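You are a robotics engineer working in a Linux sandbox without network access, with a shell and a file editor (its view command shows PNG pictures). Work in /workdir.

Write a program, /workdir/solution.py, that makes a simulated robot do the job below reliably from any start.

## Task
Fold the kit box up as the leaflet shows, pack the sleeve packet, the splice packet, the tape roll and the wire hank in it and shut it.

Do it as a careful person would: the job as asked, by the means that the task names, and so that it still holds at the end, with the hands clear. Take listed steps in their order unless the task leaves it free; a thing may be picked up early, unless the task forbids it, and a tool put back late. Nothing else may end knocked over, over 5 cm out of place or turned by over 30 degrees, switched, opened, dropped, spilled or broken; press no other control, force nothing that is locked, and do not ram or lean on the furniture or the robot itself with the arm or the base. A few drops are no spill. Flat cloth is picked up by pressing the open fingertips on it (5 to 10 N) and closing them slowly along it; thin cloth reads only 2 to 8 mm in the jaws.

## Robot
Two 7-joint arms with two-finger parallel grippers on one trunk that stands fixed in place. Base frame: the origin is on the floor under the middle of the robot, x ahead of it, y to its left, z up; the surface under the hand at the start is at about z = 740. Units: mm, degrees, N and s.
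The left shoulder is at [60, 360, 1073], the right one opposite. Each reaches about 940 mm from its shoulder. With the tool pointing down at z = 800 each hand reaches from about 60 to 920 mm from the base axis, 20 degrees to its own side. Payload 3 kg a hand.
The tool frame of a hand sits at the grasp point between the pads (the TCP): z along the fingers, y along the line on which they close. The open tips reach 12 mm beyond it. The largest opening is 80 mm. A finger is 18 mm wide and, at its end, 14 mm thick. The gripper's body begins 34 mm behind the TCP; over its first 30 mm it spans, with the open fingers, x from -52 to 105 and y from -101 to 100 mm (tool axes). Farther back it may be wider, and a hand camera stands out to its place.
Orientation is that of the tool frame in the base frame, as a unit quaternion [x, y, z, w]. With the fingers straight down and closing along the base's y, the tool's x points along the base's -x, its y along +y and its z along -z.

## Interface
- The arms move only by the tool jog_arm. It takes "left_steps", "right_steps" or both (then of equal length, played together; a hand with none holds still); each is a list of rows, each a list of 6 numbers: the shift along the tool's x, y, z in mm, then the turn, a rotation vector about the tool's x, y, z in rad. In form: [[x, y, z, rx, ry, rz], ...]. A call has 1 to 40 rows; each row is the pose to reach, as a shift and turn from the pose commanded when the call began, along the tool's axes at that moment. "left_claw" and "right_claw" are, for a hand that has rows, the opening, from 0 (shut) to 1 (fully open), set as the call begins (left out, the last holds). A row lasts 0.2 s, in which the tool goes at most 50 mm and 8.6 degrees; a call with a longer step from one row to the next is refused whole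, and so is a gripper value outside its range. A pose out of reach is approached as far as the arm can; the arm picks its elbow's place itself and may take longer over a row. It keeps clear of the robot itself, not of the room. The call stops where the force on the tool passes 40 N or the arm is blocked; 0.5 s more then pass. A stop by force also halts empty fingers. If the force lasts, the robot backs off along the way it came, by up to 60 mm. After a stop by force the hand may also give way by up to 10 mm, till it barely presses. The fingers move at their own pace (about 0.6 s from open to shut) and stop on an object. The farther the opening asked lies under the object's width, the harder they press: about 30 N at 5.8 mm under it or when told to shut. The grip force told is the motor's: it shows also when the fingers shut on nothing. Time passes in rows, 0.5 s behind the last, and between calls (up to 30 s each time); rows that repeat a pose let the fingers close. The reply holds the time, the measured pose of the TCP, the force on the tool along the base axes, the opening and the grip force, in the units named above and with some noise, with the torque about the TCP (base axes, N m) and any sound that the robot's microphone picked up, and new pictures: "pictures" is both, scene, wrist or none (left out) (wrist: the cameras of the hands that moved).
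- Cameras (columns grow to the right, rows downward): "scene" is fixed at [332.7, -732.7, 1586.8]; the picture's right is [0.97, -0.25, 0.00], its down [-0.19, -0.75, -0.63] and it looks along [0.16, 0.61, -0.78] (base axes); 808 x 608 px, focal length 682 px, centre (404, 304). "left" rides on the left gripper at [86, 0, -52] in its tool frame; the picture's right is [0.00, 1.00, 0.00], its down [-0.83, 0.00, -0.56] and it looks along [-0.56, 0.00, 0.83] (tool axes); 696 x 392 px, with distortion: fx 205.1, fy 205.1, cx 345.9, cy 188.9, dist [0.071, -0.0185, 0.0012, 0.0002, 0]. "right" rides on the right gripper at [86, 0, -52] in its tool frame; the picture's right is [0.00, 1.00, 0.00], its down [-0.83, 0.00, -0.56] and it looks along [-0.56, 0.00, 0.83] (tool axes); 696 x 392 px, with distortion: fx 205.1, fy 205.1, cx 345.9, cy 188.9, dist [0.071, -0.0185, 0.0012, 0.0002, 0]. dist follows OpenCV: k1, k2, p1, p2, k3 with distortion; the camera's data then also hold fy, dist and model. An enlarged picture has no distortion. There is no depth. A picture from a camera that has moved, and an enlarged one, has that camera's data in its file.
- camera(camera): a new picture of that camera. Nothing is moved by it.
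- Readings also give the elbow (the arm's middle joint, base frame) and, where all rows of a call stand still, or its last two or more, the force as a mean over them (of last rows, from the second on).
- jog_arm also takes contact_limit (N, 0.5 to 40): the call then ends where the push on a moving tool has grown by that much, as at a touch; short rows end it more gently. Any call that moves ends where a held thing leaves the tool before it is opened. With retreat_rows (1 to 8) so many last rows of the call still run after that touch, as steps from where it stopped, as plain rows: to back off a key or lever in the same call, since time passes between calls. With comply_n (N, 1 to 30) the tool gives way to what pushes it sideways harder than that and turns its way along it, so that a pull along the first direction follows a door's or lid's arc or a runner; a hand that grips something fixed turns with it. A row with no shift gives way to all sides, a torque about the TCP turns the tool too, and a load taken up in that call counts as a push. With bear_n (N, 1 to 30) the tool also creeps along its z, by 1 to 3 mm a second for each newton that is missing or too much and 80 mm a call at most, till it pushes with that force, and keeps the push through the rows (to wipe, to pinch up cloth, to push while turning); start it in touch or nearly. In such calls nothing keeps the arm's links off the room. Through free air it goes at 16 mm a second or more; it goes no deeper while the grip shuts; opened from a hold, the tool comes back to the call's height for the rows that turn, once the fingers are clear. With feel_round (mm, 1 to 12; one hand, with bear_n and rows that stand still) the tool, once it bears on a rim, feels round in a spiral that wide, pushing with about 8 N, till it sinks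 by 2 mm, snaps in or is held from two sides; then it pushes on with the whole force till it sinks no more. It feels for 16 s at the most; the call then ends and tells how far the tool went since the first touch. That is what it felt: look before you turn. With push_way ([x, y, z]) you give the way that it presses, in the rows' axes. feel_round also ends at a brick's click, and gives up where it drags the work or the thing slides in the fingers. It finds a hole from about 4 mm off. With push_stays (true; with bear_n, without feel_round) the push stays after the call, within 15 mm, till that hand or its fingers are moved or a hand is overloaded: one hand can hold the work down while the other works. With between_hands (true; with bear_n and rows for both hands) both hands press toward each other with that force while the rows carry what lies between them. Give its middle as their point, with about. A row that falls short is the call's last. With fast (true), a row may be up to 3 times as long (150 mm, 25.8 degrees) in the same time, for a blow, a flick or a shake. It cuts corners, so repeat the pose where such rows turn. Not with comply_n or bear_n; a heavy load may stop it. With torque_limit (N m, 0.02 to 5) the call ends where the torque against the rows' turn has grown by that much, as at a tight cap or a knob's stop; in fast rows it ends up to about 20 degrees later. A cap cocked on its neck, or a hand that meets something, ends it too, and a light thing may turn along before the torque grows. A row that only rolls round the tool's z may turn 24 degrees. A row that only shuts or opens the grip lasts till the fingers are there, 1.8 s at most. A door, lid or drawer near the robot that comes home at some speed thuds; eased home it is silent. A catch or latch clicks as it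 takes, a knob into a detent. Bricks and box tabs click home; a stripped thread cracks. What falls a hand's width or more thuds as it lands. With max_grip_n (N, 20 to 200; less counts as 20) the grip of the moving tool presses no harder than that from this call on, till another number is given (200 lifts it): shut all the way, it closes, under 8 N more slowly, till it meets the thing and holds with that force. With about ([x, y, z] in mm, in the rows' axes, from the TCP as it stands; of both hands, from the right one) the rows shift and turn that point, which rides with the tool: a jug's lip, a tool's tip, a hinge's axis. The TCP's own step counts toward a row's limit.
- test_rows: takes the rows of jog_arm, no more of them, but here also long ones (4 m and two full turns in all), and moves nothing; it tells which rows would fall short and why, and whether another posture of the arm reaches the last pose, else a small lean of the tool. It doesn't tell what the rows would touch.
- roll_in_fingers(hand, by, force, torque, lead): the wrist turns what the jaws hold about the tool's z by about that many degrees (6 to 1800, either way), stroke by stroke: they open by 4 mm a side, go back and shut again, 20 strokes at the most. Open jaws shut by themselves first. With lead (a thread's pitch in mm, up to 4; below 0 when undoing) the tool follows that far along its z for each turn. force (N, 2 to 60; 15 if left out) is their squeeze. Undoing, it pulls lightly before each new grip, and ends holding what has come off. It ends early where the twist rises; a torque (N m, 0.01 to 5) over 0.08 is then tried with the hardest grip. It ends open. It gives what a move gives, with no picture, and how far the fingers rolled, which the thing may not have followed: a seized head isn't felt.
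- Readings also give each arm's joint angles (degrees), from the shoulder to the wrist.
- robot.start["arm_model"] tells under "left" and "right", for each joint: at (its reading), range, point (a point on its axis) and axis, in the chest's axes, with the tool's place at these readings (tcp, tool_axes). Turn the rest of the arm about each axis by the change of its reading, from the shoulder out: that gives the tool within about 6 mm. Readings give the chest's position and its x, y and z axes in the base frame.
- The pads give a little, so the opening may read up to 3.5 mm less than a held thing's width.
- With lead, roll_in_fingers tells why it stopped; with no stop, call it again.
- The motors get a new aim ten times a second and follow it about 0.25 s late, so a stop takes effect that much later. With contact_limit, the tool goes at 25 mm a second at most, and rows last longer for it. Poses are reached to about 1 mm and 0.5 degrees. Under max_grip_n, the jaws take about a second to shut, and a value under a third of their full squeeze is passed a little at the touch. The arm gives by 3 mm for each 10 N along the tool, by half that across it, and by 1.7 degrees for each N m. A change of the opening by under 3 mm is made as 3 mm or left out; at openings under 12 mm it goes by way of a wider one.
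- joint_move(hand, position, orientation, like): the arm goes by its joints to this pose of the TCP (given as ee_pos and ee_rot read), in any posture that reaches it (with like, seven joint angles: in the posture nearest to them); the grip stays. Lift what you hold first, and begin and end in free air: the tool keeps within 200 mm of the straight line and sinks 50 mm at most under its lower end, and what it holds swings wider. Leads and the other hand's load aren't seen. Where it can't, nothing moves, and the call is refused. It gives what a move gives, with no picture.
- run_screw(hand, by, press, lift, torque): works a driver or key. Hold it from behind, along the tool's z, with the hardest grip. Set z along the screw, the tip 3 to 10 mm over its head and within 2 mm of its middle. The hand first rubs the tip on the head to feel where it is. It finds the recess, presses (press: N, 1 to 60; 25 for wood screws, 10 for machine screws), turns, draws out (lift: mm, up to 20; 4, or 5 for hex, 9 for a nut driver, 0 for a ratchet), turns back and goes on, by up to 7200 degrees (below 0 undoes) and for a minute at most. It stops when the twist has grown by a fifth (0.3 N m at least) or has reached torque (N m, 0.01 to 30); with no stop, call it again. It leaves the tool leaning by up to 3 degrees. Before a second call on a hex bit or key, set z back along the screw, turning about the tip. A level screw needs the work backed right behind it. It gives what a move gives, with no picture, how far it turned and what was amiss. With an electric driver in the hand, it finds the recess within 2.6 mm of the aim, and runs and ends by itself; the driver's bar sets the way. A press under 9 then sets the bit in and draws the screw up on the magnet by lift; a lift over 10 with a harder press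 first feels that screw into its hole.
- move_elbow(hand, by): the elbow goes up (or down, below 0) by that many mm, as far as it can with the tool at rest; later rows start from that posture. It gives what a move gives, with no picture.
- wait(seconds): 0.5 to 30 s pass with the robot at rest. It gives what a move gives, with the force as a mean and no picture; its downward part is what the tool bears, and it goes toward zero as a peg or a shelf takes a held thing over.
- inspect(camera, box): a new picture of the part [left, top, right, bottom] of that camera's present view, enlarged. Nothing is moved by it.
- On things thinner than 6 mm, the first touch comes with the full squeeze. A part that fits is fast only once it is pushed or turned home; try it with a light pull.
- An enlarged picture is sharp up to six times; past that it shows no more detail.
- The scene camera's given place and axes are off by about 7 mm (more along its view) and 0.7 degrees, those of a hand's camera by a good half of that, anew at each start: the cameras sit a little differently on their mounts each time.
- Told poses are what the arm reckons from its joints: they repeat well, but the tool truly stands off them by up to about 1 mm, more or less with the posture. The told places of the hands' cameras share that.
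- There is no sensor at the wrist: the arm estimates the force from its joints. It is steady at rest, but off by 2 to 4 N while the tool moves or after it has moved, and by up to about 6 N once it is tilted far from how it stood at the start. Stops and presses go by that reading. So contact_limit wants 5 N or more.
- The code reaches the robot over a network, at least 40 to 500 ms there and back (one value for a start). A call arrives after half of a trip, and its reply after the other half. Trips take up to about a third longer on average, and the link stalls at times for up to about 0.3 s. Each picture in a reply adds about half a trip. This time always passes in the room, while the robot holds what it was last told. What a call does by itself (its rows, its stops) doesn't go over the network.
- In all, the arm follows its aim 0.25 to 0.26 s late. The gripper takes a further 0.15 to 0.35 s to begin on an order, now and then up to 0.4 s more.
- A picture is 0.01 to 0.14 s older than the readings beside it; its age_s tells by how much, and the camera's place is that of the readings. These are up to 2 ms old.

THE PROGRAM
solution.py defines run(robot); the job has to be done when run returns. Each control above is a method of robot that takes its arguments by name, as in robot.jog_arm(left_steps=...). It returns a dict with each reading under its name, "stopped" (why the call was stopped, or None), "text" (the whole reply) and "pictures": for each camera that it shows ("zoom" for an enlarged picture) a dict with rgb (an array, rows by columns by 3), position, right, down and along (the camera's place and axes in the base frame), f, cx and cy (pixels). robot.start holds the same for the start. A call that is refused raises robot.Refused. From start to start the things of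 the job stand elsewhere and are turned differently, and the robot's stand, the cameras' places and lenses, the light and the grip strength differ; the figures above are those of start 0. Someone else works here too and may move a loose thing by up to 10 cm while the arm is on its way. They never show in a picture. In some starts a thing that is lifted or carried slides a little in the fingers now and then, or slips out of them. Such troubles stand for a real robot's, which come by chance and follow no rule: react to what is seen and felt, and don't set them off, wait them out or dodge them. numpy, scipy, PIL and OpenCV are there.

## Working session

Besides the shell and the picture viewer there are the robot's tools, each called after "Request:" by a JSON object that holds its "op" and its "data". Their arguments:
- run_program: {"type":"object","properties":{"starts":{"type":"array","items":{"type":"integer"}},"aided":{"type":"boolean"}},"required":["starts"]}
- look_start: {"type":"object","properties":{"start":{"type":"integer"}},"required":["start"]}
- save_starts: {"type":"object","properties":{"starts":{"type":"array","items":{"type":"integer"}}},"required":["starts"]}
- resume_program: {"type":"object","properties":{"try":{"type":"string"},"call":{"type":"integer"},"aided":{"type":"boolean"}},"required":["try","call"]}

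Start 0 reads:
time_s: 0.0
left_ee_pos: [566.9, 288.1, 1005.7]
left_ee_rot: [-0.001, 1.0, 0.0, 0.0]
left_wrist_force: [0.0, 0.0, 0.0]
left_torque: [0.0, 0.0, 0.0]
left_gripper_width: 80.1
left_grasp_force: 0.1
left_joint angles: [3.4, -1.5, 4.7, 130.6, 0.1, 50.9, 8.0]
left_elbow: [132.9, 348.9, 1391.1]
right_ee_pos: [648.1, -175.2, 1071.8]
right_ee_rot: [-0.001, 1.0, 0.0, 0.0]
right_wrist_force: [0.0, 0.0, 0.0]
right_torque: [0.0, 0.0, 0.0]
right_gripper_width: 80.1
right_grasp_force: 0.1
right_joint angles: [13.5, 11.8, 4.2, 103.1, -0.9, 65.1, 18.0]
right_elbow: [200.1, -319.8, 1366.0]
chest position: [0.1, -0.0, 1072.9]
chest axes: [[1.0, 0.0004, 0.0], [-0.0004, 1.0, 0.0], [0.0, 0.0, 1.0]]
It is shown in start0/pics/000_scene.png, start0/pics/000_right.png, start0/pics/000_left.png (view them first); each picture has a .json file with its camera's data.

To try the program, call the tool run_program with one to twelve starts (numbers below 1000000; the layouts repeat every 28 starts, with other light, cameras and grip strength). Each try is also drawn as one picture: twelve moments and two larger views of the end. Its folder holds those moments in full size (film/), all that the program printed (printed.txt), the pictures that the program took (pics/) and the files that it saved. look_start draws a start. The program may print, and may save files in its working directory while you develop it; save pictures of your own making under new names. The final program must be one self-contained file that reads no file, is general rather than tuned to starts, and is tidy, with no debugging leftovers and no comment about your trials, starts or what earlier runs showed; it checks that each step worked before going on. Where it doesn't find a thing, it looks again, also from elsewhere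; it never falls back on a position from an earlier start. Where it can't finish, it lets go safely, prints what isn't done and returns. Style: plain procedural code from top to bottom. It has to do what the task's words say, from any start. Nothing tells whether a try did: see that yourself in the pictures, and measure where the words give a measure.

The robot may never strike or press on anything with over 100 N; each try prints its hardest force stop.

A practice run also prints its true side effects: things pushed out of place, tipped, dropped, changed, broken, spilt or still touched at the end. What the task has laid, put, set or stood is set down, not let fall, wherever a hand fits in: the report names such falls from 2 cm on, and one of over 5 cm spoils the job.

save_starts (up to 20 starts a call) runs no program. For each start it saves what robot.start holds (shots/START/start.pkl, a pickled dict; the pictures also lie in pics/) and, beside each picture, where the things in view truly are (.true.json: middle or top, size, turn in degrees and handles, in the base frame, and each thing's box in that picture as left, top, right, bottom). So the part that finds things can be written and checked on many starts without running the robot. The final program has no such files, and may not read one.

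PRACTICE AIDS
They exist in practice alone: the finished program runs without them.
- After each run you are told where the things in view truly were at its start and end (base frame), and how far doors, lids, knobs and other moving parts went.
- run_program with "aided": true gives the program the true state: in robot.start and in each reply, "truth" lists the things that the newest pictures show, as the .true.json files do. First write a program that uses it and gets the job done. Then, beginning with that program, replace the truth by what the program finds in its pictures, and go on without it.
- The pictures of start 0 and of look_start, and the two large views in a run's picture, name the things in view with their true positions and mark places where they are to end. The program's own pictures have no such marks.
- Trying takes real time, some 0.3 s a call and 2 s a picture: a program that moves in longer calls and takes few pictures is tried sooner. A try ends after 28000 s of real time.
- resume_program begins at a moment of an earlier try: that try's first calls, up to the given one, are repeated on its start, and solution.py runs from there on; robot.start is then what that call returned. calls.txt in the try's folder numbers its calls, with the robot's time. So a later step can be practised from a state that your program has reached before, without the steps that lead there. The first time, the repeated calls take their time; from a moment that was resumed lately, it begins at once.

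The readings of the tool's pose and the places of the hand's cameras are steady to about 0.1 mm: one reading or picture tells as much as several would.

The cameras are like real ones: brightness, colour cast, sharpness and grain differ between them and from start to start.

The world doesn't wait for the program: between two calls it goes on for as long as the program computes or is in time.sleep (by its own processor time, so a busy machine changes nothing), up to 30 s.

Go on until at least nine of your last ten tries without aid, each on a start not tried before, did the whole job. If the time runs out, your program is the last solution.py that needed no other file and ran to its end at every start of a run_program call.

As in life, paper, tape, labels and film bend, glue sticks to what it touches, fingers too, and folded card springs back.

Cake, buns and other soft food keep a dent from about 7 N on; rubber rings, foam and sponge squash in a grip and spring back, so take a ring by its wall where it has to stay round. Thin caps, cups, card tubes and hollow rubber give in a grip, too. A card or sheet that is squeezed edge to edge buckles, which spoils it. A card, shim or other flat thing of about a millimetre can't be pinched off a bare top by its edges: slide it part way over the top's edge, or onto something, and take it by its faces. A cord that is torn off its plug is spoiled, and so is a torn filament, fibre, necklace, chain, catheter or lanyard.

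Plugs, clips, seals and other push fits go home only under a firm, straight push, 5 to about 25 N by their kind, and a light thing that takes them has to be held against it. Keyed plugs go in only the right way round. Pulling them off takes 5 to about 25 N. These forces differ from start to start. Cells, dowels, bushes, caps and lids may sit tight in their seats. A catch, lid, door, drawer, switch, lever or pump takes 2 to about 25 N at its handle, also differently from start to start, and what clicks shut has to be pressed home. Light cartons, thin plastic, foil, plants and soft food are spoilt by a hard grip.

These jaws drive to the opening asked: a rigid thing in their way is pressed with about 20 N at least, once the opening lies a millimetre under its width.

```bash
cd /workdir; ls -laR . | head -50; cat start0/pics/*.json; nproc; free -g; python3 -c "import cv2, scipy, numpy; print(cv2.__version__, scipy.__version__, numpy.__version__)"
```

```text
.:
total 16
drwxr-xr-x  4 agent agent 4096 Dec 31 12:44 .
drwxr-xr-x 22 root  root  4096 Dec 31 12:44 ..
drwxr-xr-x  2 agent agent 4096 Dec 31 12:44 pics
drwxr-xr-x  3 agent agent 4096 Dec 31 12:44 start0

./pics:
total 8
drwxr-xr-x 2 agent agent 4096 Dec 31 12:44 .
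drwxr-xr-x 4 agent agent 4096 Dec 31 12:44 ..

./start0:
total 12
drwxr-xr-x 3 agent agent 4096 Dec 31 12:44 .
drwxr-xr-x 4 agent agent 4096 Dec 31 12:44 ..
drwxr-xr-x 2 agent agent 4096 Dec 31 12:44 pics

./start0/pics:
total 1576
drwxr-xr-x 2 agent agent   4096 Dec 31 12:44 .
drwxr-xr-x 3 agent agent   4096 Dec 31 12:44 ..
-rw-r--r-- 1 agent agent    270 Jan  1  1970 000_left.json
-rw-r--r-- 1 agent agent 427247 Jan  1  1970 000_left.png
-rw-r--r-- 1 agent agent    271 Jan  1  1970 000_right.json
-rw-r--r-- 1 agent agent 404872 Jan  1  1970 000_right.png
-rw-r--r-- 1 agent agent    197 Jan  1  1970 000_scene.json
-rw-r--r-- 1 agent agent 756877 Jan  1  1970 000_scene.png
{"position": [481.0, 287.6, 1057.3], "right": [0.0003, 1.0, -0.0008], "down": [0.8269, 0.0002, 0.5623], "along": [0.5623, -0.0008, -0.8269], "f": 205.1, "cx": 345.9, "cy": 188.9, "fy": 205.1, "dist": [0.071, -0.0185, 0.0012, 0.0002, 0], "model": "radial", "age_s": 0.04}{"position": [563.1, -175.9, 1123.4], "right": [0.0001, 1.0, -0.001], "down": [0.8267, 0.0005, 0.5625], "along": [0.5625, -0.0008, -0.8267], "f": 205.1, "cx": 345.9, "cy": 188.9, "fy": 205.1, "dist": [0.071, -0.0185, 0.0012, 0.0002, 0], "model": "radial", "age_s": 0.023}{"position": [332.7, -732.7, 1586.8], "right": [0.9685, -0.2489, 0.0], "down": [-0.1935, -0.7527, -0.6293], "along": [0.1566, 0.6095, -0.7772], "f": 682.1, "cx": 404.0, "cy": 304.0, "age_s": 0.071}2
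               total        used        free      shared  buff/cache   available
Mem:               3           0           3           0           0           3
Swap:              0           0           0
4.12.0 1.16.1 2.3.5
```

View /workdir/start0/pics/000_scene.png

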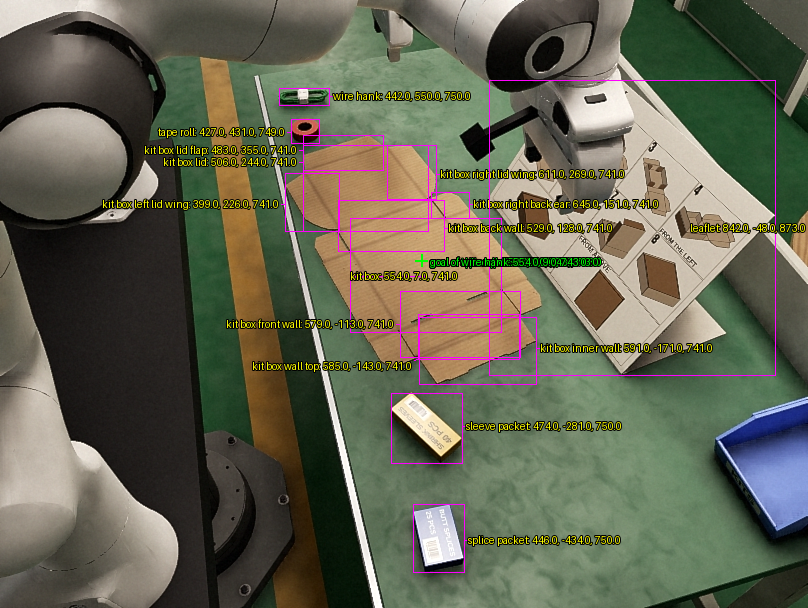

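View /workdir/start0/pics/000_right.png

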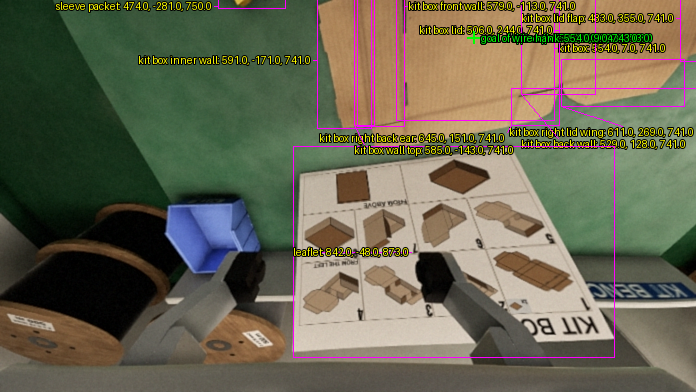

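View /workdir/start0/pics/000_left.png

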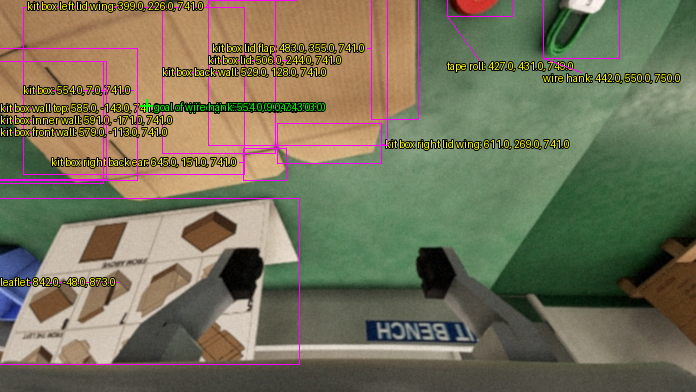

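Request:
{"op": "save_starts", "data": {"starts": [0,1,2,3,4,5,6,7,8,9,10,11,12,13]}}

```text
shots/0: start.pkl, pics/000_scene.true.json, pics/000_right.true.json, pics/000_left.true.json
shots/1: start.pkl, pics/000_scene.true.json, pics/000_right.true.json, pics/000_left.true.json
shots/2: start.pkl, pics/000_scene.true.json, pics/000_right.true.json, pics/000_left.true.json
shots/3: start.pkl, pics/000_scene.true.json, pics/000_right.true.json, pics/000_left.true.json
shots/4: start.pkl, pics/000_scene.true.json, pics/000_right.true.json, pics/000_left.true.json
shots/5: start.pkl, pics/000_scene.true.json, pics/000_right.true.json, pics/000_left.true.json
shots/6: start.pkl, pics/000_scene.true.json, pics/000_right.true.json, pics/000_left.true.json
shots/7: start.pkl, pics/000_scene.true.json, pics/000_right.true.json, pics/000_left.true.json
shots/8: start.pkl, pics/000_scene.true.json, pics/000_right.true.json, pics/000_left.true.json
shots/9: start.pkl, pics/000_scene.true.json, pics/000_right.true.json, pics/000_left.true.json
shots/10: start.pkl, pics/000_scene.true.json, pics/000_right.true.json, pics/000_left.true.json
shots/11: start.pkl, pics/000_scene.true.json, pics/000_right.true.json, pics/000_left.true.json
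shots/12: start.pkl, pics/000_scene.true.json, pics/000_right.true.json, pics/000_left.true.json
shots/13: start.pkl, pics/000_scene.true.json, pics/000_right.true.json, pics/000_left.true.json
```

```bash
cd /workdir; ls -R shots/0; python3 -c "
import json,pickle
for c in ['scene','left','right']:
    d=json.load(open('shots/0/pics/000_%s.true.json'%c))
    print(c)
    for t in (d if isinstance(d,list) else d.items()): print(t)
s=pickle.load(open('shots/0/start.pkl','rb'))
for k,v in s.items():
    if k!='pictures': print(k,v)
print({k:list(v.keys()) for k,v in s['pictures'].items()})
"
```

```text
shots/0:
pics
start.pkl

shots/0/pics:
000_left.json
000_left.png
000_left.true.json
000_right.json
000_right.png
000_right.true.json
000_scene.json
000_scene.png
000_scene.true.json
scene
('time_s', 0.0)
('things', [{'name': 'kit box', 'centre': [554.0, 7.0, 741.0], 'size': [183.0, 193.0, 3.0], 'yaw': 12.0, 'tilt': 0, 'foot_top_z': [740.0, 743.0], 'box': [350, 218, 501, 332]}, {'name': 'sleeve packet', 'centre': [474.0, -281.0, 750.0], 'size': [100.0, 40.0, 20.0], 'yaw': 118.0, 'tilt': 0, 'foot_top_z': [740.0, 760.0], 'box': [391, 393, 462, 463]}, {'name': 'kit box inside', 'top': [554.0, 9.0, 743.0], 'size': [156.0, 156.0], 'yaw': 12.0}, {'name': 'splice packet', 'centre': [446.0, -434.0, 750.0], 'size': [70.0, 48.0, 21.0], 'yaw': -93.0, 'tilt': 0, 'foot_top_z': [740.0, 761.0], 'box': [413, 504, 464, 572]}, {'name': 'tape roll', 'centre': [427.0, 431.0, 749.0], 'size': [54.0, 54.0, 19.0], 'yaw': 97.0, 'tilt': 0, 'foot_top_z': [740.0, 759.0], 'box': [291, 119, 319, 143]}, {'name': 'wire hank', 'centre': [442.0, 550.0, 750.0], 'size': [108.0, 40.0, 20.0], 'yaw': -9.0, 'tilt': 0, 'foot_top_z': [740.0, 760.0], 'box': [279, 88, 329, 105]}, {'name': 'kit box right lid wing',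 'centre': [611.0, 269.0, 741.0], 'handles': [[624.0, 284.0, 741.0]], 'moves': 'turns', 'axis': [0.2, -0.98, 0.0], 'pivot': [591.0, 261.0, 741.0], 'now': 0.0, 'shut_open': [90.0, 0.0], 'box': [387, 145, 436, 199]}, {'name': 'kit box lid', 'centre': [506.0, 244.0, 741.0], 'moves': 'turns', 'axis': [0.98, 0.2, 0.0], 'pivot': [524.0, 154.0, 741.0], 'now': 0.0, 'shut_open': [90.0, 0.0], 'box': [303, 145, 428, 231]}, {'name': 'kit box lid flap', 'centre': [483.0, 355.0, 741.0], 'handles': [[480.0, 370.0, 741.0]], 'moves': 'turns', 'axis': [0.98, 0.2, 0.0], 'pivot': [487.0, 333.0, 741.0], 'now': 0.0, 'shut_open': [90.0, 0.0], 'box': [303, 135, 383, 170]}, {'name': 'kit box right back ear', 'centre': [645.0, 151.0, 741.0], 'handles': [[636.0, 173.0, 741.0]], 'moves': 'turns', 'axis': [0.98, 0.2, 0.0], 'pivot': [652.0, 123.0, 741.0], 'now': 0.0, 'shut_open': [90.0, 0.0], 'box': [431, 192, 469, 218]}, {'name': 'kit box back wall', 'centre': [529.0, 128.0, 741.0], 'moves': 'turns', 'axis': [0.98, 0.2, 0.0], 'pivot': [535.0, 102.0, 741.0], 'now': -0.0, 'shut_open': [90.0, 0.0], 'box': [338, 200, 444, 251]}, {'name': 'kit box left lid wing', 'centre': [399.0, 226.0, 741.0], 'handles': [[381.0, 235.0, 741.0]], 'moves': 'turns', 'axis': [-0.2, 0.98, 0.0], 'pivot': [421.0, 227.0, 741.0], 'now': 0.0, 'shut_open': [90.0, 0.0], 'box': [285, 173, 339, 231]}, {'name': 'kit box inner wall', 'centre': [591.0, -171.0, 741.0], 'handles': [[594.0, -189.0, 741.0]], 'moves': 'turns', 'axis': [-0.98, -0.2, 0.0], 'pivot': [585.0, -146.0, 741.0], 'now': -0.0, 'shut_open': [90.0, 0.0], 'box': [419, 317, 536, 384]}, {'name': 'leaflet', 'centre': [842.0, -48.0, 873.0], 'size': [420.0, 193.0, 265.0], 'yaw': -82.0, 'tilt': 0, 'foot_top_z': [740.0, 1005.0], 'box': [489, 80, 775, 375]}, {'name': 'kit box wall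 top', 'centre': [585.0, -143.0, 741.0], 'moves': 'turns', 'axis': [-0.98, -0.2, 0.0], 'pivot': [584.0, -139.0, 741.0], 'now': -0.0, 'shut_open': [90.0, 0.0], 'box': [418, 314, 519, 359]}, {'name': 'kit box front wall', 'centre': [579.0, -113.0, 741.0], 'moves': 'turns', 'axis': [-0.98, -0.2, 0.0], 'pivot': [573.0, -87.0, 741.0], 'now': -0.0, 'shut_open': [90.0, 0.0], 'box': [400, 291, 520, 357]}])
left
('time_s', 0.0)
('things', [{'name': 'kit box', 'centre': [554.0, 7.0, 741.0], 'size': [183.0, 193.0, 3.0], 'yaw': 12.0, 'tilt': 0, 'foot_top_z': [740.0, 743.0], 'box': [23, 7, 244, 174]}, {'name': 'sleeve packet', 'centre': [474.0, -281.0, 750.0], 'size': [100.0, 40.0, 20.0], 'yaw': 118.0, 'tilt': 0, 'foot_top_z': [740.0, 760.0]}, {'name': 'kit box inside', 'top': [554.0, 9.0, 743.0], 'size': [156.0, 156.0], 'yaw': 12.0}, {'name': 'splice packet', 'centre': [446.0, -434.0, 750.0], 'size': [70.0, 48.0, 21.0], 'yaw': -93.0, 'tilt': 0, 'foot_top_z': [740.0, 761.0]}, {'name': 'tape roll', 'centre': [427.0, 431.0, 749.0], 'size': [54.0, 54.0, 19.0], 'yaw': 97.0, 'tilt': 0, 'foot_top_z': [740.0, 759.0], 'box': [447, -29, 512, 16]}, {'name': 'wire hank', 'centre': [442.0, 550.0, 750.0], 'size': [108.0, 40.0, 20.0], 'yaw': -9.0, 'tilt': 0, 'foot_top_z': [740.0, 760.0], 'box': [543, -29, 619, 58]}, {'name': 'kit box right lid wing', 'centre': [611.0, 269.0, 741.0], 'handles': [[624.0, 284.0, 741.0]], 'moves': 'turns', 'axis': [0.2, -0.98, 0.0], 'pivot': [591.0, 261.0, 741.0], 'now': 0.0, 'shut_open': [90.0, 0.0], 'box': [277, 123, 381, 163]}, {'name': 'kit box lid', 'centre': [506.0, 244.0, 741.0], 'moves': 'turns', 'axis': [0.98, 0.2, 0.0], 'pivot': [524.0, 154.0, 741.0], 'now': 0.0, 'shut_open': [90.0, 0.0], 'box': [208, -28, 387, 145]}, {'name': 'kit box lid flap', 'centre': [483.0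, 355.0, 741.0], 'handles': [[480.0, 370.0, 741.0]], 'moves': 'turns', 'axis': [0.98, 0.2, 0.0], 'pivot': [487.0, 333.0, 741.0], 'now': 0.0, 'shut_open': [90.0, 0.0], 'box': [371, -27, 418, 119]}, {'name': 'kit box right back ear', 'centre': [645.0, 151.0, 741.0], 'handles': [[636.0, 173.0, 741.0]], 'moves': 'turns', 'axis': [0.98, 0.2, 0.0], 'pivot': [652.0, 123.0, 741.0], 'now': 0.0, 'shut_open': [90.0, 0.0], 'box': [243, 148, 286, 180]}, {'name': 'kit box back wall', 'centre': [529.0, 128.0, 741.0], 'moves': 'turns', 'axis': [0.98, 0.2, 0.0], 'pivot': [535.0, 102.0, 741.0], 'now': -0.0, 'shut_open': [90.0, 0.0], 'box': [162, -7, 275, 153]}, {'name': 'kit box left lid wing', 'centre': [399.0, 226.0, 741.0], 'handles': [[381.0, 235.0, 741.0]], 'moves': 'turns', 'axis': [-0.2, 0.98, 0.0], 'pivot': [421.0, 227.0, 741.0], 'now': 0.0, 'shut_open': [90.0, 0.0], 'box': [210, -28, 296, 0]}, {'name': 'kit box inner wall', 'centre': [591.0, -171.0, 741.0], 'handles': [[594.0, -189.0, 741.0]], 'moves': 'turns', 'axis': [-0.98, -0.2, 0.0], 'pivot': [585.0, -146.0, 741.0], 'now': -0.0, 'shut_open': [90.0, 0.0], 'box': [-31, 61, 103, 183]}, {'name': 'leaflet', 'centre': [842.0, -48.0, 873.0], 'size': [420.0, 193.0, 265.0], 'yaw': -82.0, 'tilt': 0, 'foot_top_z': [740.0, 1005.0], 'box': [-8, 198, 299, 364]}, {'name': 'kit box wall top', 'centre': [585.0, -143.0, 741.0], 'moves': 'turns', 'axis': [-0.98, -0.2, 0.0], 'pivot': [584.0, -139.0, 741.0], 'now': -0.0, 'shut_open': [90.0, 0.0], 'box': [-9, 61, 106, 179]}, {'name': 'kit box front wall', 'centre': [579.0, -113.0, 741.0], 'moves': 'turns', 'axis': [-0.98, -0.2, 0.0], 'pivot': [573.0, -87.0, 741.0], 'now': -0.0, 'shut_open': [90.0, 0.0], 'box': [-9, 48, 137, 180]}])
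right
('time_s', 0.0)
('things', [{'name': 'kit box', 'centre': [554.0, 7.0, 741.0], 'size': [183.0, 193.0, 3.0], 'yaw': 12.0, 'tilt': 0, 'foot_top_z': [740.0, 743.0], 'box': [396, -29, 554, 120]}, {'name': 'sleeve packet', 'centre': [474.0, -281.0, 750.0], 'size': [100.0, 40.0, 20.0], 'yaw': 118.0, 'tilt': 0, 'foot_top_z': [740.0, 760.0], 'box': [218, -28, 285, 8]}, {'name': 'kit box inside', 'top': [554.0, 9.0, 743.0], 'size': [156.0, 156.0], 'yaw': 12.0}, {'name': 'splice packet', 'centre': [446.0, -434.0, 750.0], 'size': [70.0, 48.0, 21.0], 'yaw': -93.0, 'tilt': 0, 'foot_top_z': [740.0, 761.0]}, {'name': 'tape roll', 'centre': [427.0, 431.0, 749.0], 'size': [54.0, 54.0, 19.0], 'yaw': 97.0, 'tilt': 0, 'foot_top_z': [740.0, 759.0]}, {'name': 'wire hank', 'centre': [442.0, 550.0, 750.0], 'size': [108.0, 40.0, 20.0], 'yaw': -9.0, 'tilt': 0, 'foot_top_z': [740.0, 760.0]}, {'name': 'kit box right lid wing', 'centre': [611.0, 269.0, 741.0], 'handles': [[624.0, 284.0, 741.0]], 'moves': 'turns', 'axis': [0.2, -0.98, 0.0], 'pivot': [591.0, 261.0, 741.0], 'now': 0.0, 'shut_open': [90.0, 0.0], 'box': [561, 59, 684, 106]}, {'name': 'kit box lid', 'centre': [506.0, 244.0, 741.0], 'moves': 'turns', 'axis': [0.98, 0.2, 0.0], 'pivot': [524.0, 154.0, 741.0], 'now': 0.0, 'shut_open': [90.0, 0.0], 'box': [559, -29, 722, 88]}, {'name': 'kit box lid flap', 'centre': [483.0, 355.0, 741.0], 'handles': [[480.0, 370.0, 741.0]], 'moves': 'turns', 'axis': [0.98, 0.2, 0.0], 'pivot': [487.0, 333.0, 741.0], 'now': 0.0, 'shut_open': [90.0, 0.0], 'box': [680, -10, 719, 61]}, {'name': 'kit box right back ear', 'centre': [645.0, 151.0, 741.0], 'handles': [[636.0, 173.0, 741.0]], 'moves': 'turns', 'axis': [0.98, 0.2, 0.0], 'pivot': [652.0, 123.0, 741.0], 'now': 0.0, 'shut_open': [90.0, 0.0], 'box': [511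, 88, 559, 125]}, {'name': 'kit box back wall', 'centre': [529.0, 128.0, 741.0], 'moves': 'turns', 'axis': [0.98, 0.2, 0.0], 'pivot': [535.0, 102.0, 741.0], 'now': -0.0, 'shut_open': [90.0, 0.0], 'box': [521, -29, 595, 94]}, {'name': 'kit box left lid wing', 'centre': [399.0, 226.0, 741.0], 'handles': [[381.0, 235.0, 741.0]], 'moves': 'turns', 'axis': [-0.2, 0.98, 0.0], 'pivot': [421.0, 227.0, 741.0], 'now': 0.0, 'shut_open': [90.0, 0.0]}, {'name': 'kit box inner wall', 'centre': [591.0, -171.0, 741.0], 'handles': [[594.0, -189.0, 741.0]], 'moves': 'turns', 'axis': [-0.98, -0.2, 0.0], 'pivot': [585.0, -146.0, 741.0], 'now': -0.0, 'shut_open': [90.0, 0.0], 'box': [317, -8, 371, 128]}, {'name': 'leaflet', 'centre': [842.0, -48.0, 873.0], 'size': [420.0, 193.0, 265.0], 'yaw': -82.0, 'tilt': 0, 'foot_top_z': [740.0, 1005.0], 'box': [293, 146, 614, 357]}, {'name': 'kit box wall top', 'centre': [585.0, -143.0, 741.0], 'moves': 'turns', 'axis': [-0.98, -0.2, 0.0], 'pivot': [584.0, -139.0, 741.0], 'now': -0.0, 'shut_open': [90.0, 0.0], 'box': [354, -9, 374, 125]}, {'name': 'kit box front wall', 'centre': [579.0, -113.0, 741.0], 'moves': 'turns', 'axis': [-0.98, -0.2, 0.0], 'pivot': [573.0, -87.0, 741.0], 'now': -0.0, 'shut_open': [90.0, 0.0], 'box': [357, -24, 404, 126]}])
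stopped None
text time_s: 0.0
left_ee_pos: [566.9, 288.1, 1005.7]
left_ee_rot: [-0.001, 1.0, 0.0, 0.0]
left_wrist_force: [0.0, 0.0, 0.0]
left_torque: [0.0, 0.0, 0.0]
left_gripper_width: 80.1
left_grasp_force: 0.1
left_joint angles: [3.4, -1.5, 4.7, 130.6, 0.1, 50.9, 8.0]
left_elbow: [132.9, 348.9, 1391.1]
right_ee_pos: [648.1, -175.2, 1071.8]
right_ee_rot: [-0.001, 1.0, 0.0, 0.0]
right_wrist_force: [0.0, 0.0, 0.0]
right_torque: [0.0, 0.0, 0.0]
right_gripper_width: 80.1
right_grasp_force: 0.1
right_joint angles: [13.5, 11.8, 4.2, 103.1, -0.9, 65.1, 18.0]
right_elbow: [200.1, -319.8, 1366.0]
chest position: [0.1, -0.0, 1072.9]
chest axes: [[1.0, 0.0004, 0.0], [-0.0004, 1.0, 0.0], [0.0, 0.0, 1.0]]
time_s 0.0
left_ee_pos [566.9, 288.1, 1005.7]
left_ee_rot [-0.001, 1.0, 0.0, 0.0]
left_wrist_force [0.0, 0.0, 0.0]
left_torque [0.0, 0.0, 0.0]
left_gripper_width 80.1
left_grasp_force 0.1
left_joint angles [3.4, -1.5, 4.7, 130.6, 0.1, 50.9, 8.0]
left_elbow [132.9, 348.9, 1391.1]
right_ee_pos [648.1, -175.2, 1071.8]
right_ee_rot [-0.001, 1.0, 0.0, 0.0]
right_wrist_force [0.0, 0.0, 0.0]
right_torque [0.0, 0.0, 0.0]
right_gripper_width 80.1
right_grasp_force 0.1
right_joint angles [13.5, 11.8, 4.2, 103.1, -0.9, 65.1, 18.0]
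right_elbow [200.1, -319.8, 1366.0]
chest position [0.1, -0.0, 1072.9]
chest axes [[1.0, 0.0004, 0.0], [-0.0004, 1.0, 0.0], [0.0, 0.0, 1.0]]
arm_model {'left': {'at': [3.43, -1.5, 4.66, 130.62, 0.13, 50.89, 8.05], 'range': [[-164.0, 164.0], [-99.0, 99.0], [-164.0, 164.0], [6.0, 174.0], [-164.0, 164.0], [-33.0, 179.0], [-209.0, 119.0]], 'point': [[60.0, 360.0, 0.0], [60.0, 360.0, 0.0], [51.8, 360.5, 315.9], [133.4, 348.9, 318.0], [479.9, 300.0, 139.7], [479.9, 300.0, 139.7], [567.0, 287.7, 32.7]], 'axis': [[0.0, 0.0, -1.0], [0.0599, 0.9982, 0.0], [0.0261, -0.0016, -0.9997], [0.1409, 0.99, 0.0021], [-0.7682, 0.1079, 0.6311], [0.1395, 0.9902, 0.0004], [0.0004, -0.0004, 1.0]], 'slides': [False, False, False, False, False, False, False], 'tcp': [567.0, 287.8, -67.3], 'tool_axes': [[-1.0, -0.0005, 0.0004], [-0.0005, 1.0, 0.0004], [-0.0004, 0.0004, -1.0]]}, 'right': {'at': [13.55, 11.79, 4.2, 103.12, -0.94, 65.13, 18.01], 'range': [[-164.0, 164.0], [-99.0, 99.0], [-164.0, 164.0], [6.0, 174.0], [-164.0, 164.0], [-33.0, 179.0], [-209.0, 119.0]], 'point': [[60.0, -360.0, 0.0], [60.0, -360.0, 0.0], [122.8, -344.9, 309.3], [199.6, -320.1, 292.5], [564.3, -202.7, 205.8], [564.3, -202.7, 205.8], [647.9, -175.5, 98.8]], 'axis': [[0.0, 0.0, 1.0], [-0.2342, 0.9722, 0.0], [0.1986, 0.0478, 0.9789], [-0.3033, 0.9528, 0.015], [0.8626, 0.2811, -0.4206], [-0.3099, 0.9508, 0.0], [0.0, 0.0, -1.0]], 'slides': [False, False, False, False, False, False, False], 'tcp': [647.9, -175.5, -1.2], 'tool_axes': [[-1.0, -0.0008, 0.0], [-0.0008, 1.0, 0.0], [0.0, 0.0, -1.0]]}}
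{'scene': ['position', 'right', 'down', 'along', 'f', 'cx', 'cy', 'age_s', 'rgb'], 'right': ['position', 'right', 'down', 'along', 'f', 'cx', 'cy', 'fy', 'dist', 'model', 'age_s', 'rgb'], 'left': ['position', 'right', 'down', 'along', 'f', 'cx', 'cy', 'fy', 'dist', 'model', 'age_s', 'rgb']}
```

Request:
{"op": "save_starts", "data": {"starts": [14,15,16,17,18,19,20,21,22,23,24,25,26,27]}}

```text
shots/14: start.pkl, pics/000_scene.true.json, pics/000_right.true.json, pics/000_left.true.json
shots/15: start.pkl, pics/000_scene.true.json, pics/000_right.true.json, pics/000_left.true.json
shots/16: start.pkl, pics/000_scene.true.json, pics/000_right.true.json, pics/000_left.true.json
shots/17: start.pkl, pics/000_scene.true.json, pics/000_right.true.json, pics/000_left.true.json
shots/18: start.pkl, pics/000_scene.true.json, pics/000_right.true.json, pics/000_left.true.json
shots/19: start.pkl, pics/000_scene.true.json, pics/000_right.true.json, pics/000_left.true.json
shots/20: start.pkl, pics/000_scene.true.json, pics/000_right.true.json, pics/000_left.true.json
shots/21: start.pkl, pics/000_scene.true.json, pics/000_right.true.json, pics/000_left.true.json
shots/22: start.pkl, pics/000_scene.true.json, pics/000_right.true.json, pics/000_left.true.json
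shots/23: start.pkl, pics/000_scene.true.json, pics/000_right.true.json, pics/000_left.true.json
shots/24: start.pkl, pics/000_scene.true.json, pics/000_right.true.json, pics/000_left.true.json
shots/25: start.pkl, pics/000_scene.true.json, pics/000_right.true.json, pics/000_left.true.json
shots/26: start.pkl, pics/000_scene.true.json, pics/000_right.true.json, pics/000_left.true.json
shots/27: start.pkl, pics/000_scene.true.json, pics/000_right.true.json, pics/000_left.true.json
```

```bash
cd /workdir; mkdir -p tools view; cat > tools/ov.py <<'E'
import json,pickle,numpy as np
from PIL import Image
ims=[]
for s in range(28):
    d=json.load(open(f'shots/{s}/pics/000_scene.true.json'))
    T={t['name']:t for t in d['things']}
    st=pickle.load(open(f'shots/{s}/start.pkl','rb'))
    o=f'{s} '
    for n in ['kit box','sleeve packet','splice packet','tape roll','wire hank','leaflet']:
        t=T.get(n)
        o+= f"| {n[:6]} {[int(x) for x in t['centre']]} {[int(x) for x in t['size']]} {t['yaw']:.0f} " if t else '| none '
    print(o, T['kit box inside']['size'], [n for n in T if not n.startswith('kit box') and n not in ['sleeve packet','splice packet','tape roll','wire hank','leaflet']])
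    ims.append(st['pictures']['scene']['rgb'])
for k in range(0,28,6):
    a=ims[k:k+6]
    while len(a)<6: a.append(np.zeros_like(a[0]))
    Image.fromarray(np.vstack([np.hstack(a[:3]),np.hstack(a[3:])])).resize((1818,912)).save(f'view/ov{k}.png')
E
python3 tools/ov.py
```

```text
0 | kit bo [554, 7, 741] [183, 193, 3] 12 | sleeve [474, -281, 750] [100, 40, 20] 118 | splice [446, -434, 750] [70, 48, 21] -93 | tape r [427, 431, 749] [54, 54, 19] 97 | wire h [442, 550, 750] [108, 40, 20] -9 | leafle [842, -48, 873] [420, 193, 265] -82  [156.0, 156.0] []
1 | kit bo [559, 43, 741] [183, 193, 3] 174 | sleeve [747, -366, 750] [100, 40, 20] 81 | splice [531, -458, 750] [70, 48, 21] -159 | tape r [604, 347, 749] [54, 54, 19] -108 | wire h [592, 471, 750] [108, 40, 20] 151 | none  [156.0, 156.0] []
2 | kit bo [492, -59, 741] [183, 193, 3] 17 | sleeve [341, -433, 750] [100, 40, 20] -43 | splice [464, -354, 750] [70, 48, 21] -142 | tape r [428, 401, 749] [54, 54, 19] 16 | wire h [554, 435, 750] [108, 40, 20] -95 | leafle [768, -84, 873] [420, 193, 265] -80  [156.0, 156.0] []
3 | kit bo [616, -90, 741] [183, 193, 3] 37 | sleeve [592, -416, 750] [100, 40, 20] -115 | splice [831, -449, 750] [70, 48, 21] 72 | tape r [788, 247, 749] [54, 54, 19] 158 | wire h [468, 340, 750] [108, 40, 20] -121 | none  [156.0, 156.0] []
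4 | kit bo [537, -46, 741] [183, 193, 3] 19 | sleeve [556, -479, 750] [100, 40, 20] 104 | splice [719, -349, 750] [70, 48, 21] 96 | tape r [688, 413, 749] [54, 54, 19] 50 | wire h [717, 188, 750] [108, 40, 20] 110 | none  [156.0, 156.0] []
5 | kit bo [563, -153, 741] [183, 193, 3] 3 | sleeve [869, -411, 750] [100, 40, 20] -21 | splice [721, -552, 750] [70, 48, 21] 56 | tape r [724, 360, 749] [54, 54, 19] -77 | wire h [831, 208, 750] [108, 40, 20] -71 | none  [156.0, 156.0] []
6 | kit bo [597, -143, 741] [183, 193, 3] 15 | sleeve [623, -436, 750] [100, 40, 20] 9 | splice [768, -448, 750] [70, 48, 21] 166 | tape r [737, 123, 749] [54, 54, 19] -132 | wire h [640, 286, 750] [108, 40, 20] 85 | none  [156.0, 156.0] []
7 | kit bo [565, -48, 741] [183, 193, 3] -14 | sleeve [580, -452, 750] [100, 40, 20] 102 | splice [432, -339, 750] [70, 48, 21] -78 | tape r [816, 285, 749] [54, 54, 19] 47 | wire h [549, 452, 750] [108, 40, 20] 64 | none  [156.0, 156.0] []
8 | kit bo [472, -85, 741] [183, 193, 3] -14 | sleeve [566, -410, 750] [100, 40, 20] 177 | splice [685, -216, 750] [70, 48, 21] 29 | tape r [506, 394, 749] [54, 54, 19] 75 | wire h [389, 362, 750] [108, 40, 20] 177 | none  [156.0, 156.0] []
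9 | kit bo [514, -173, 741] [183, 193, 3] 13 | sleeve [756, -418, 750] [100, 40, 20] 9 | splice [689, -102, 750] [70, 48, 21] -91 | tape r [550, 339, 749] [54, 54, 19] -76 | wire h [432, 272, 750] [108, 40, 20] -15 | none  [156.0, 156.0] []
10 | kit bo [556, -53, 741] [183, 193, 3] 1 | sleeve [791, -521, 750] [100, 40, 20] -171 | splice [490, -382, 750] [70, 48, 21] -66 | tape r [764, 256, 749] [54, 54, 19] 157 | wire h [847, 332, 750] [108, 40, 20] -176 | none  [156.0, 156.0] []
11 | kit bo [504, -26, 741] [183, 193, 3] 1 | sleeve [412, -335, 750] [100, 40, 20] -104 | splice [580, -404, 750] [70, 48, 21] -16 | tape r [557, 467, 749] [54, 54, 19] -26 | wire h [435, 528, 750] [108, 40, 20] 151 | none  [156.0, 156.0] []
12 | kit bo [505, 121, 741] [183, 193, 3] 161 | sleeve [488, -335, 750] [100, 40, 20] 68 | splice [338, -391, 750] [70, 48, 21] -161 | tape r [679, 385, 749] [54, 54, 19] 2 | wire h [364, 383, 750] [108, 40, 20] 33 | none  [156.0, 156.0] []
13 | kit bo [399, 79, 741] [183, 193, 3] -27 | sleeve [368, -346, 750] [100, 40, 20] -99 | splice [507, -308, 750] [70, 48, 21] -86 | tape r [333, 365, 749] [54, 54, 19] -73 | wire h [392, 541, 750] [108, 40, 20] -33 | leafle [769, 56, 873] [420, 193, 265] -77  [156.0, 156.0] []
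14 | kit bo [641, -97, 741] [183, 193, 3] 34 | sleeve [568, -496, 750] [100, 40, 20] 4 | splice [690, -369, 750] [70, 48, 21] 152 | tape r [673, 358, 749] [54, 54, 19] 87 | wire h [647, 255, 750] [108, 40, 20] 121 | none  [156.0, 156.0] []
15 | kit bo [416, -109, 741] [183, 193, 3] 1 | sleeve [408, -413, 750] [100, 40, 20] -135 | splice [611, -459, 750] [70, 48, 21] 140 | tape r [780, 204, 749] [54, 54, 19] 41 | wire h [420, 378, 750] [108, 40, 20] 35 | leafle [776, -154, 873] [420, 193, 265] -86  [156.0, 156.0] []
16 | kit bo [515, 94, 741] [183, 193, 3] 12 | sleeve [411, -319, 750] [100, 40, 20] 10 | splice [628, -355, 750] [70, 48, 21] 29 | tape r [636, 483, 749] [54, 54, 19] 86 | wire h [401, 576, 750] [108, 40, 20] 78 | none  [156.0, 156.0] []
17 | kit bo [565, -164, 741] [183, 193, 3] 16 | sleeve [497, -548, 750] [100, 40, 20] -155 | splice [612, -428, 750] [70, 48, 21] 3 | tape r [785, 288, 749] [54, 54, 19] 108 | none | none  [156.0, 156.0] []
18 | kit bo [486, -84, 741] [183, 193, 3] 2 | sleeve [384, -433, 750] [100, 40, 20] 86 | splice [675, -423, 750] [70, 48, 21] -77 | tape r [555, 378, 749] [54, 54, 19] 62 | wire h [334, 357, 750] [108, 40, 20] 144 | none  [156.0, 156.0] []
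19 | kit bo [591, -21, 741] [183, 193, 3] 29 | sleeve [484, -477, 750] [100, 40, 20] 109 | splice [523, -346, 750] [70, 48, 21] -76 | tape r [721, 309, 749] [54, 54, 19] 80 | wire h [704, 444, 750] [108, 40, 20] -86 | none  [156.0, 156.0] []
20 | kit bo [681, -63, 741] [183, 193, 3] 12 | sleeve [571, -461, 750] [100, 40, 20] 78 | splice [763, -356, 750] [70, 48, 21] -166 | tape r [863, 342, 749] [54, 54, 19] -163 | wire h [621, 385, 750] [108, 40, 20] 170 | none  [156.0, 156.0] []
21 | kit bo [594, -164, 741] [183, 193, 3] -14 | sleeve [740, -504, 750] [100, 40, 20] -6 | splice [514, -504, 750] [70, 48, 21] 18 | tape r [737, 323, 749] [54, 54, 19] -174 | wire h [596, 351, 750] [108, 40, 20] 155 | none  [156.0, 156.0] []
22 | kit bo [568, -83, 741] [183, 193, 3] -4 | sleeve [850, -406, 750] [100, 40, 20] 152 | splice [564, -400, 750] [70, 48, 21] 131 | tape r [736, 341, 749] [54, 54, 19] 98 | wire h [493, 312, 750] [108, 40, 20] 74 | none  [156.0, 156.0] []
23 | kit bo [470, 61, 741] [183, 193, 3] -28 | sleeve [465, -250, 750] [100, 40, 20] 45 | splice [697, -274, 750] [70, 48, 21] -164 | tape r [397, 446, 749] [54, 54, 19] -84 | wire h [510, 473, 750] [108, 40, 20] -25 | none  [156.0, 156.0] []
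24 | kit bo [562, -59, 741] [183, 193, 3] -13 | sleeve [889, -224, 750] [100, 40, 20] 77 | splice [533, -454, 750] [70, 48, 21] -76 | tape r [781, 370, 749] [54, 54, 19] -45 | wire h [547, 371, 750] [108, 40, 20] -137 | none  [156.0, 156.0] []
25 | kit bo [476, -2, 741] [183, 193, 3] 5 | sleeve [543, -301, 750] [100, 40, 20] -64 | splice [677, -384, 750] [70, 48, 21] 132 | tape r [597, 404, 749] [54, 54, 19] 5 | wire h [464, 444, 750] [108, 40, 20] -168 | none  [156.0, 156.0] []
26 | kit bo [490, -22, 741] [183, 193, 3] 12 | sleeve [551, -308, 750] [100, 40, 20] -59 | splice [692, -336, 750] [70, 48, 21] 64 | tape r [728, 259, 749] [54, 54, 19] 144 | wire h [694, 444, 750] [108, 40, 20] -65 | none  [156.0, 156.0] []
27 | kit bo [660, -97, 741] [183, 193, 3] 5 | sleeve [646, -527, 750] [100, 40, 20] -8 | splice [772, -469, 750] [70, 48, 21] -58 | tape r [699, 424, 749] [54, 54, 19] 7 | wire h [549, 406, 750] [108, 40, 20] 16 | none  [156.0, 156.0] []
```

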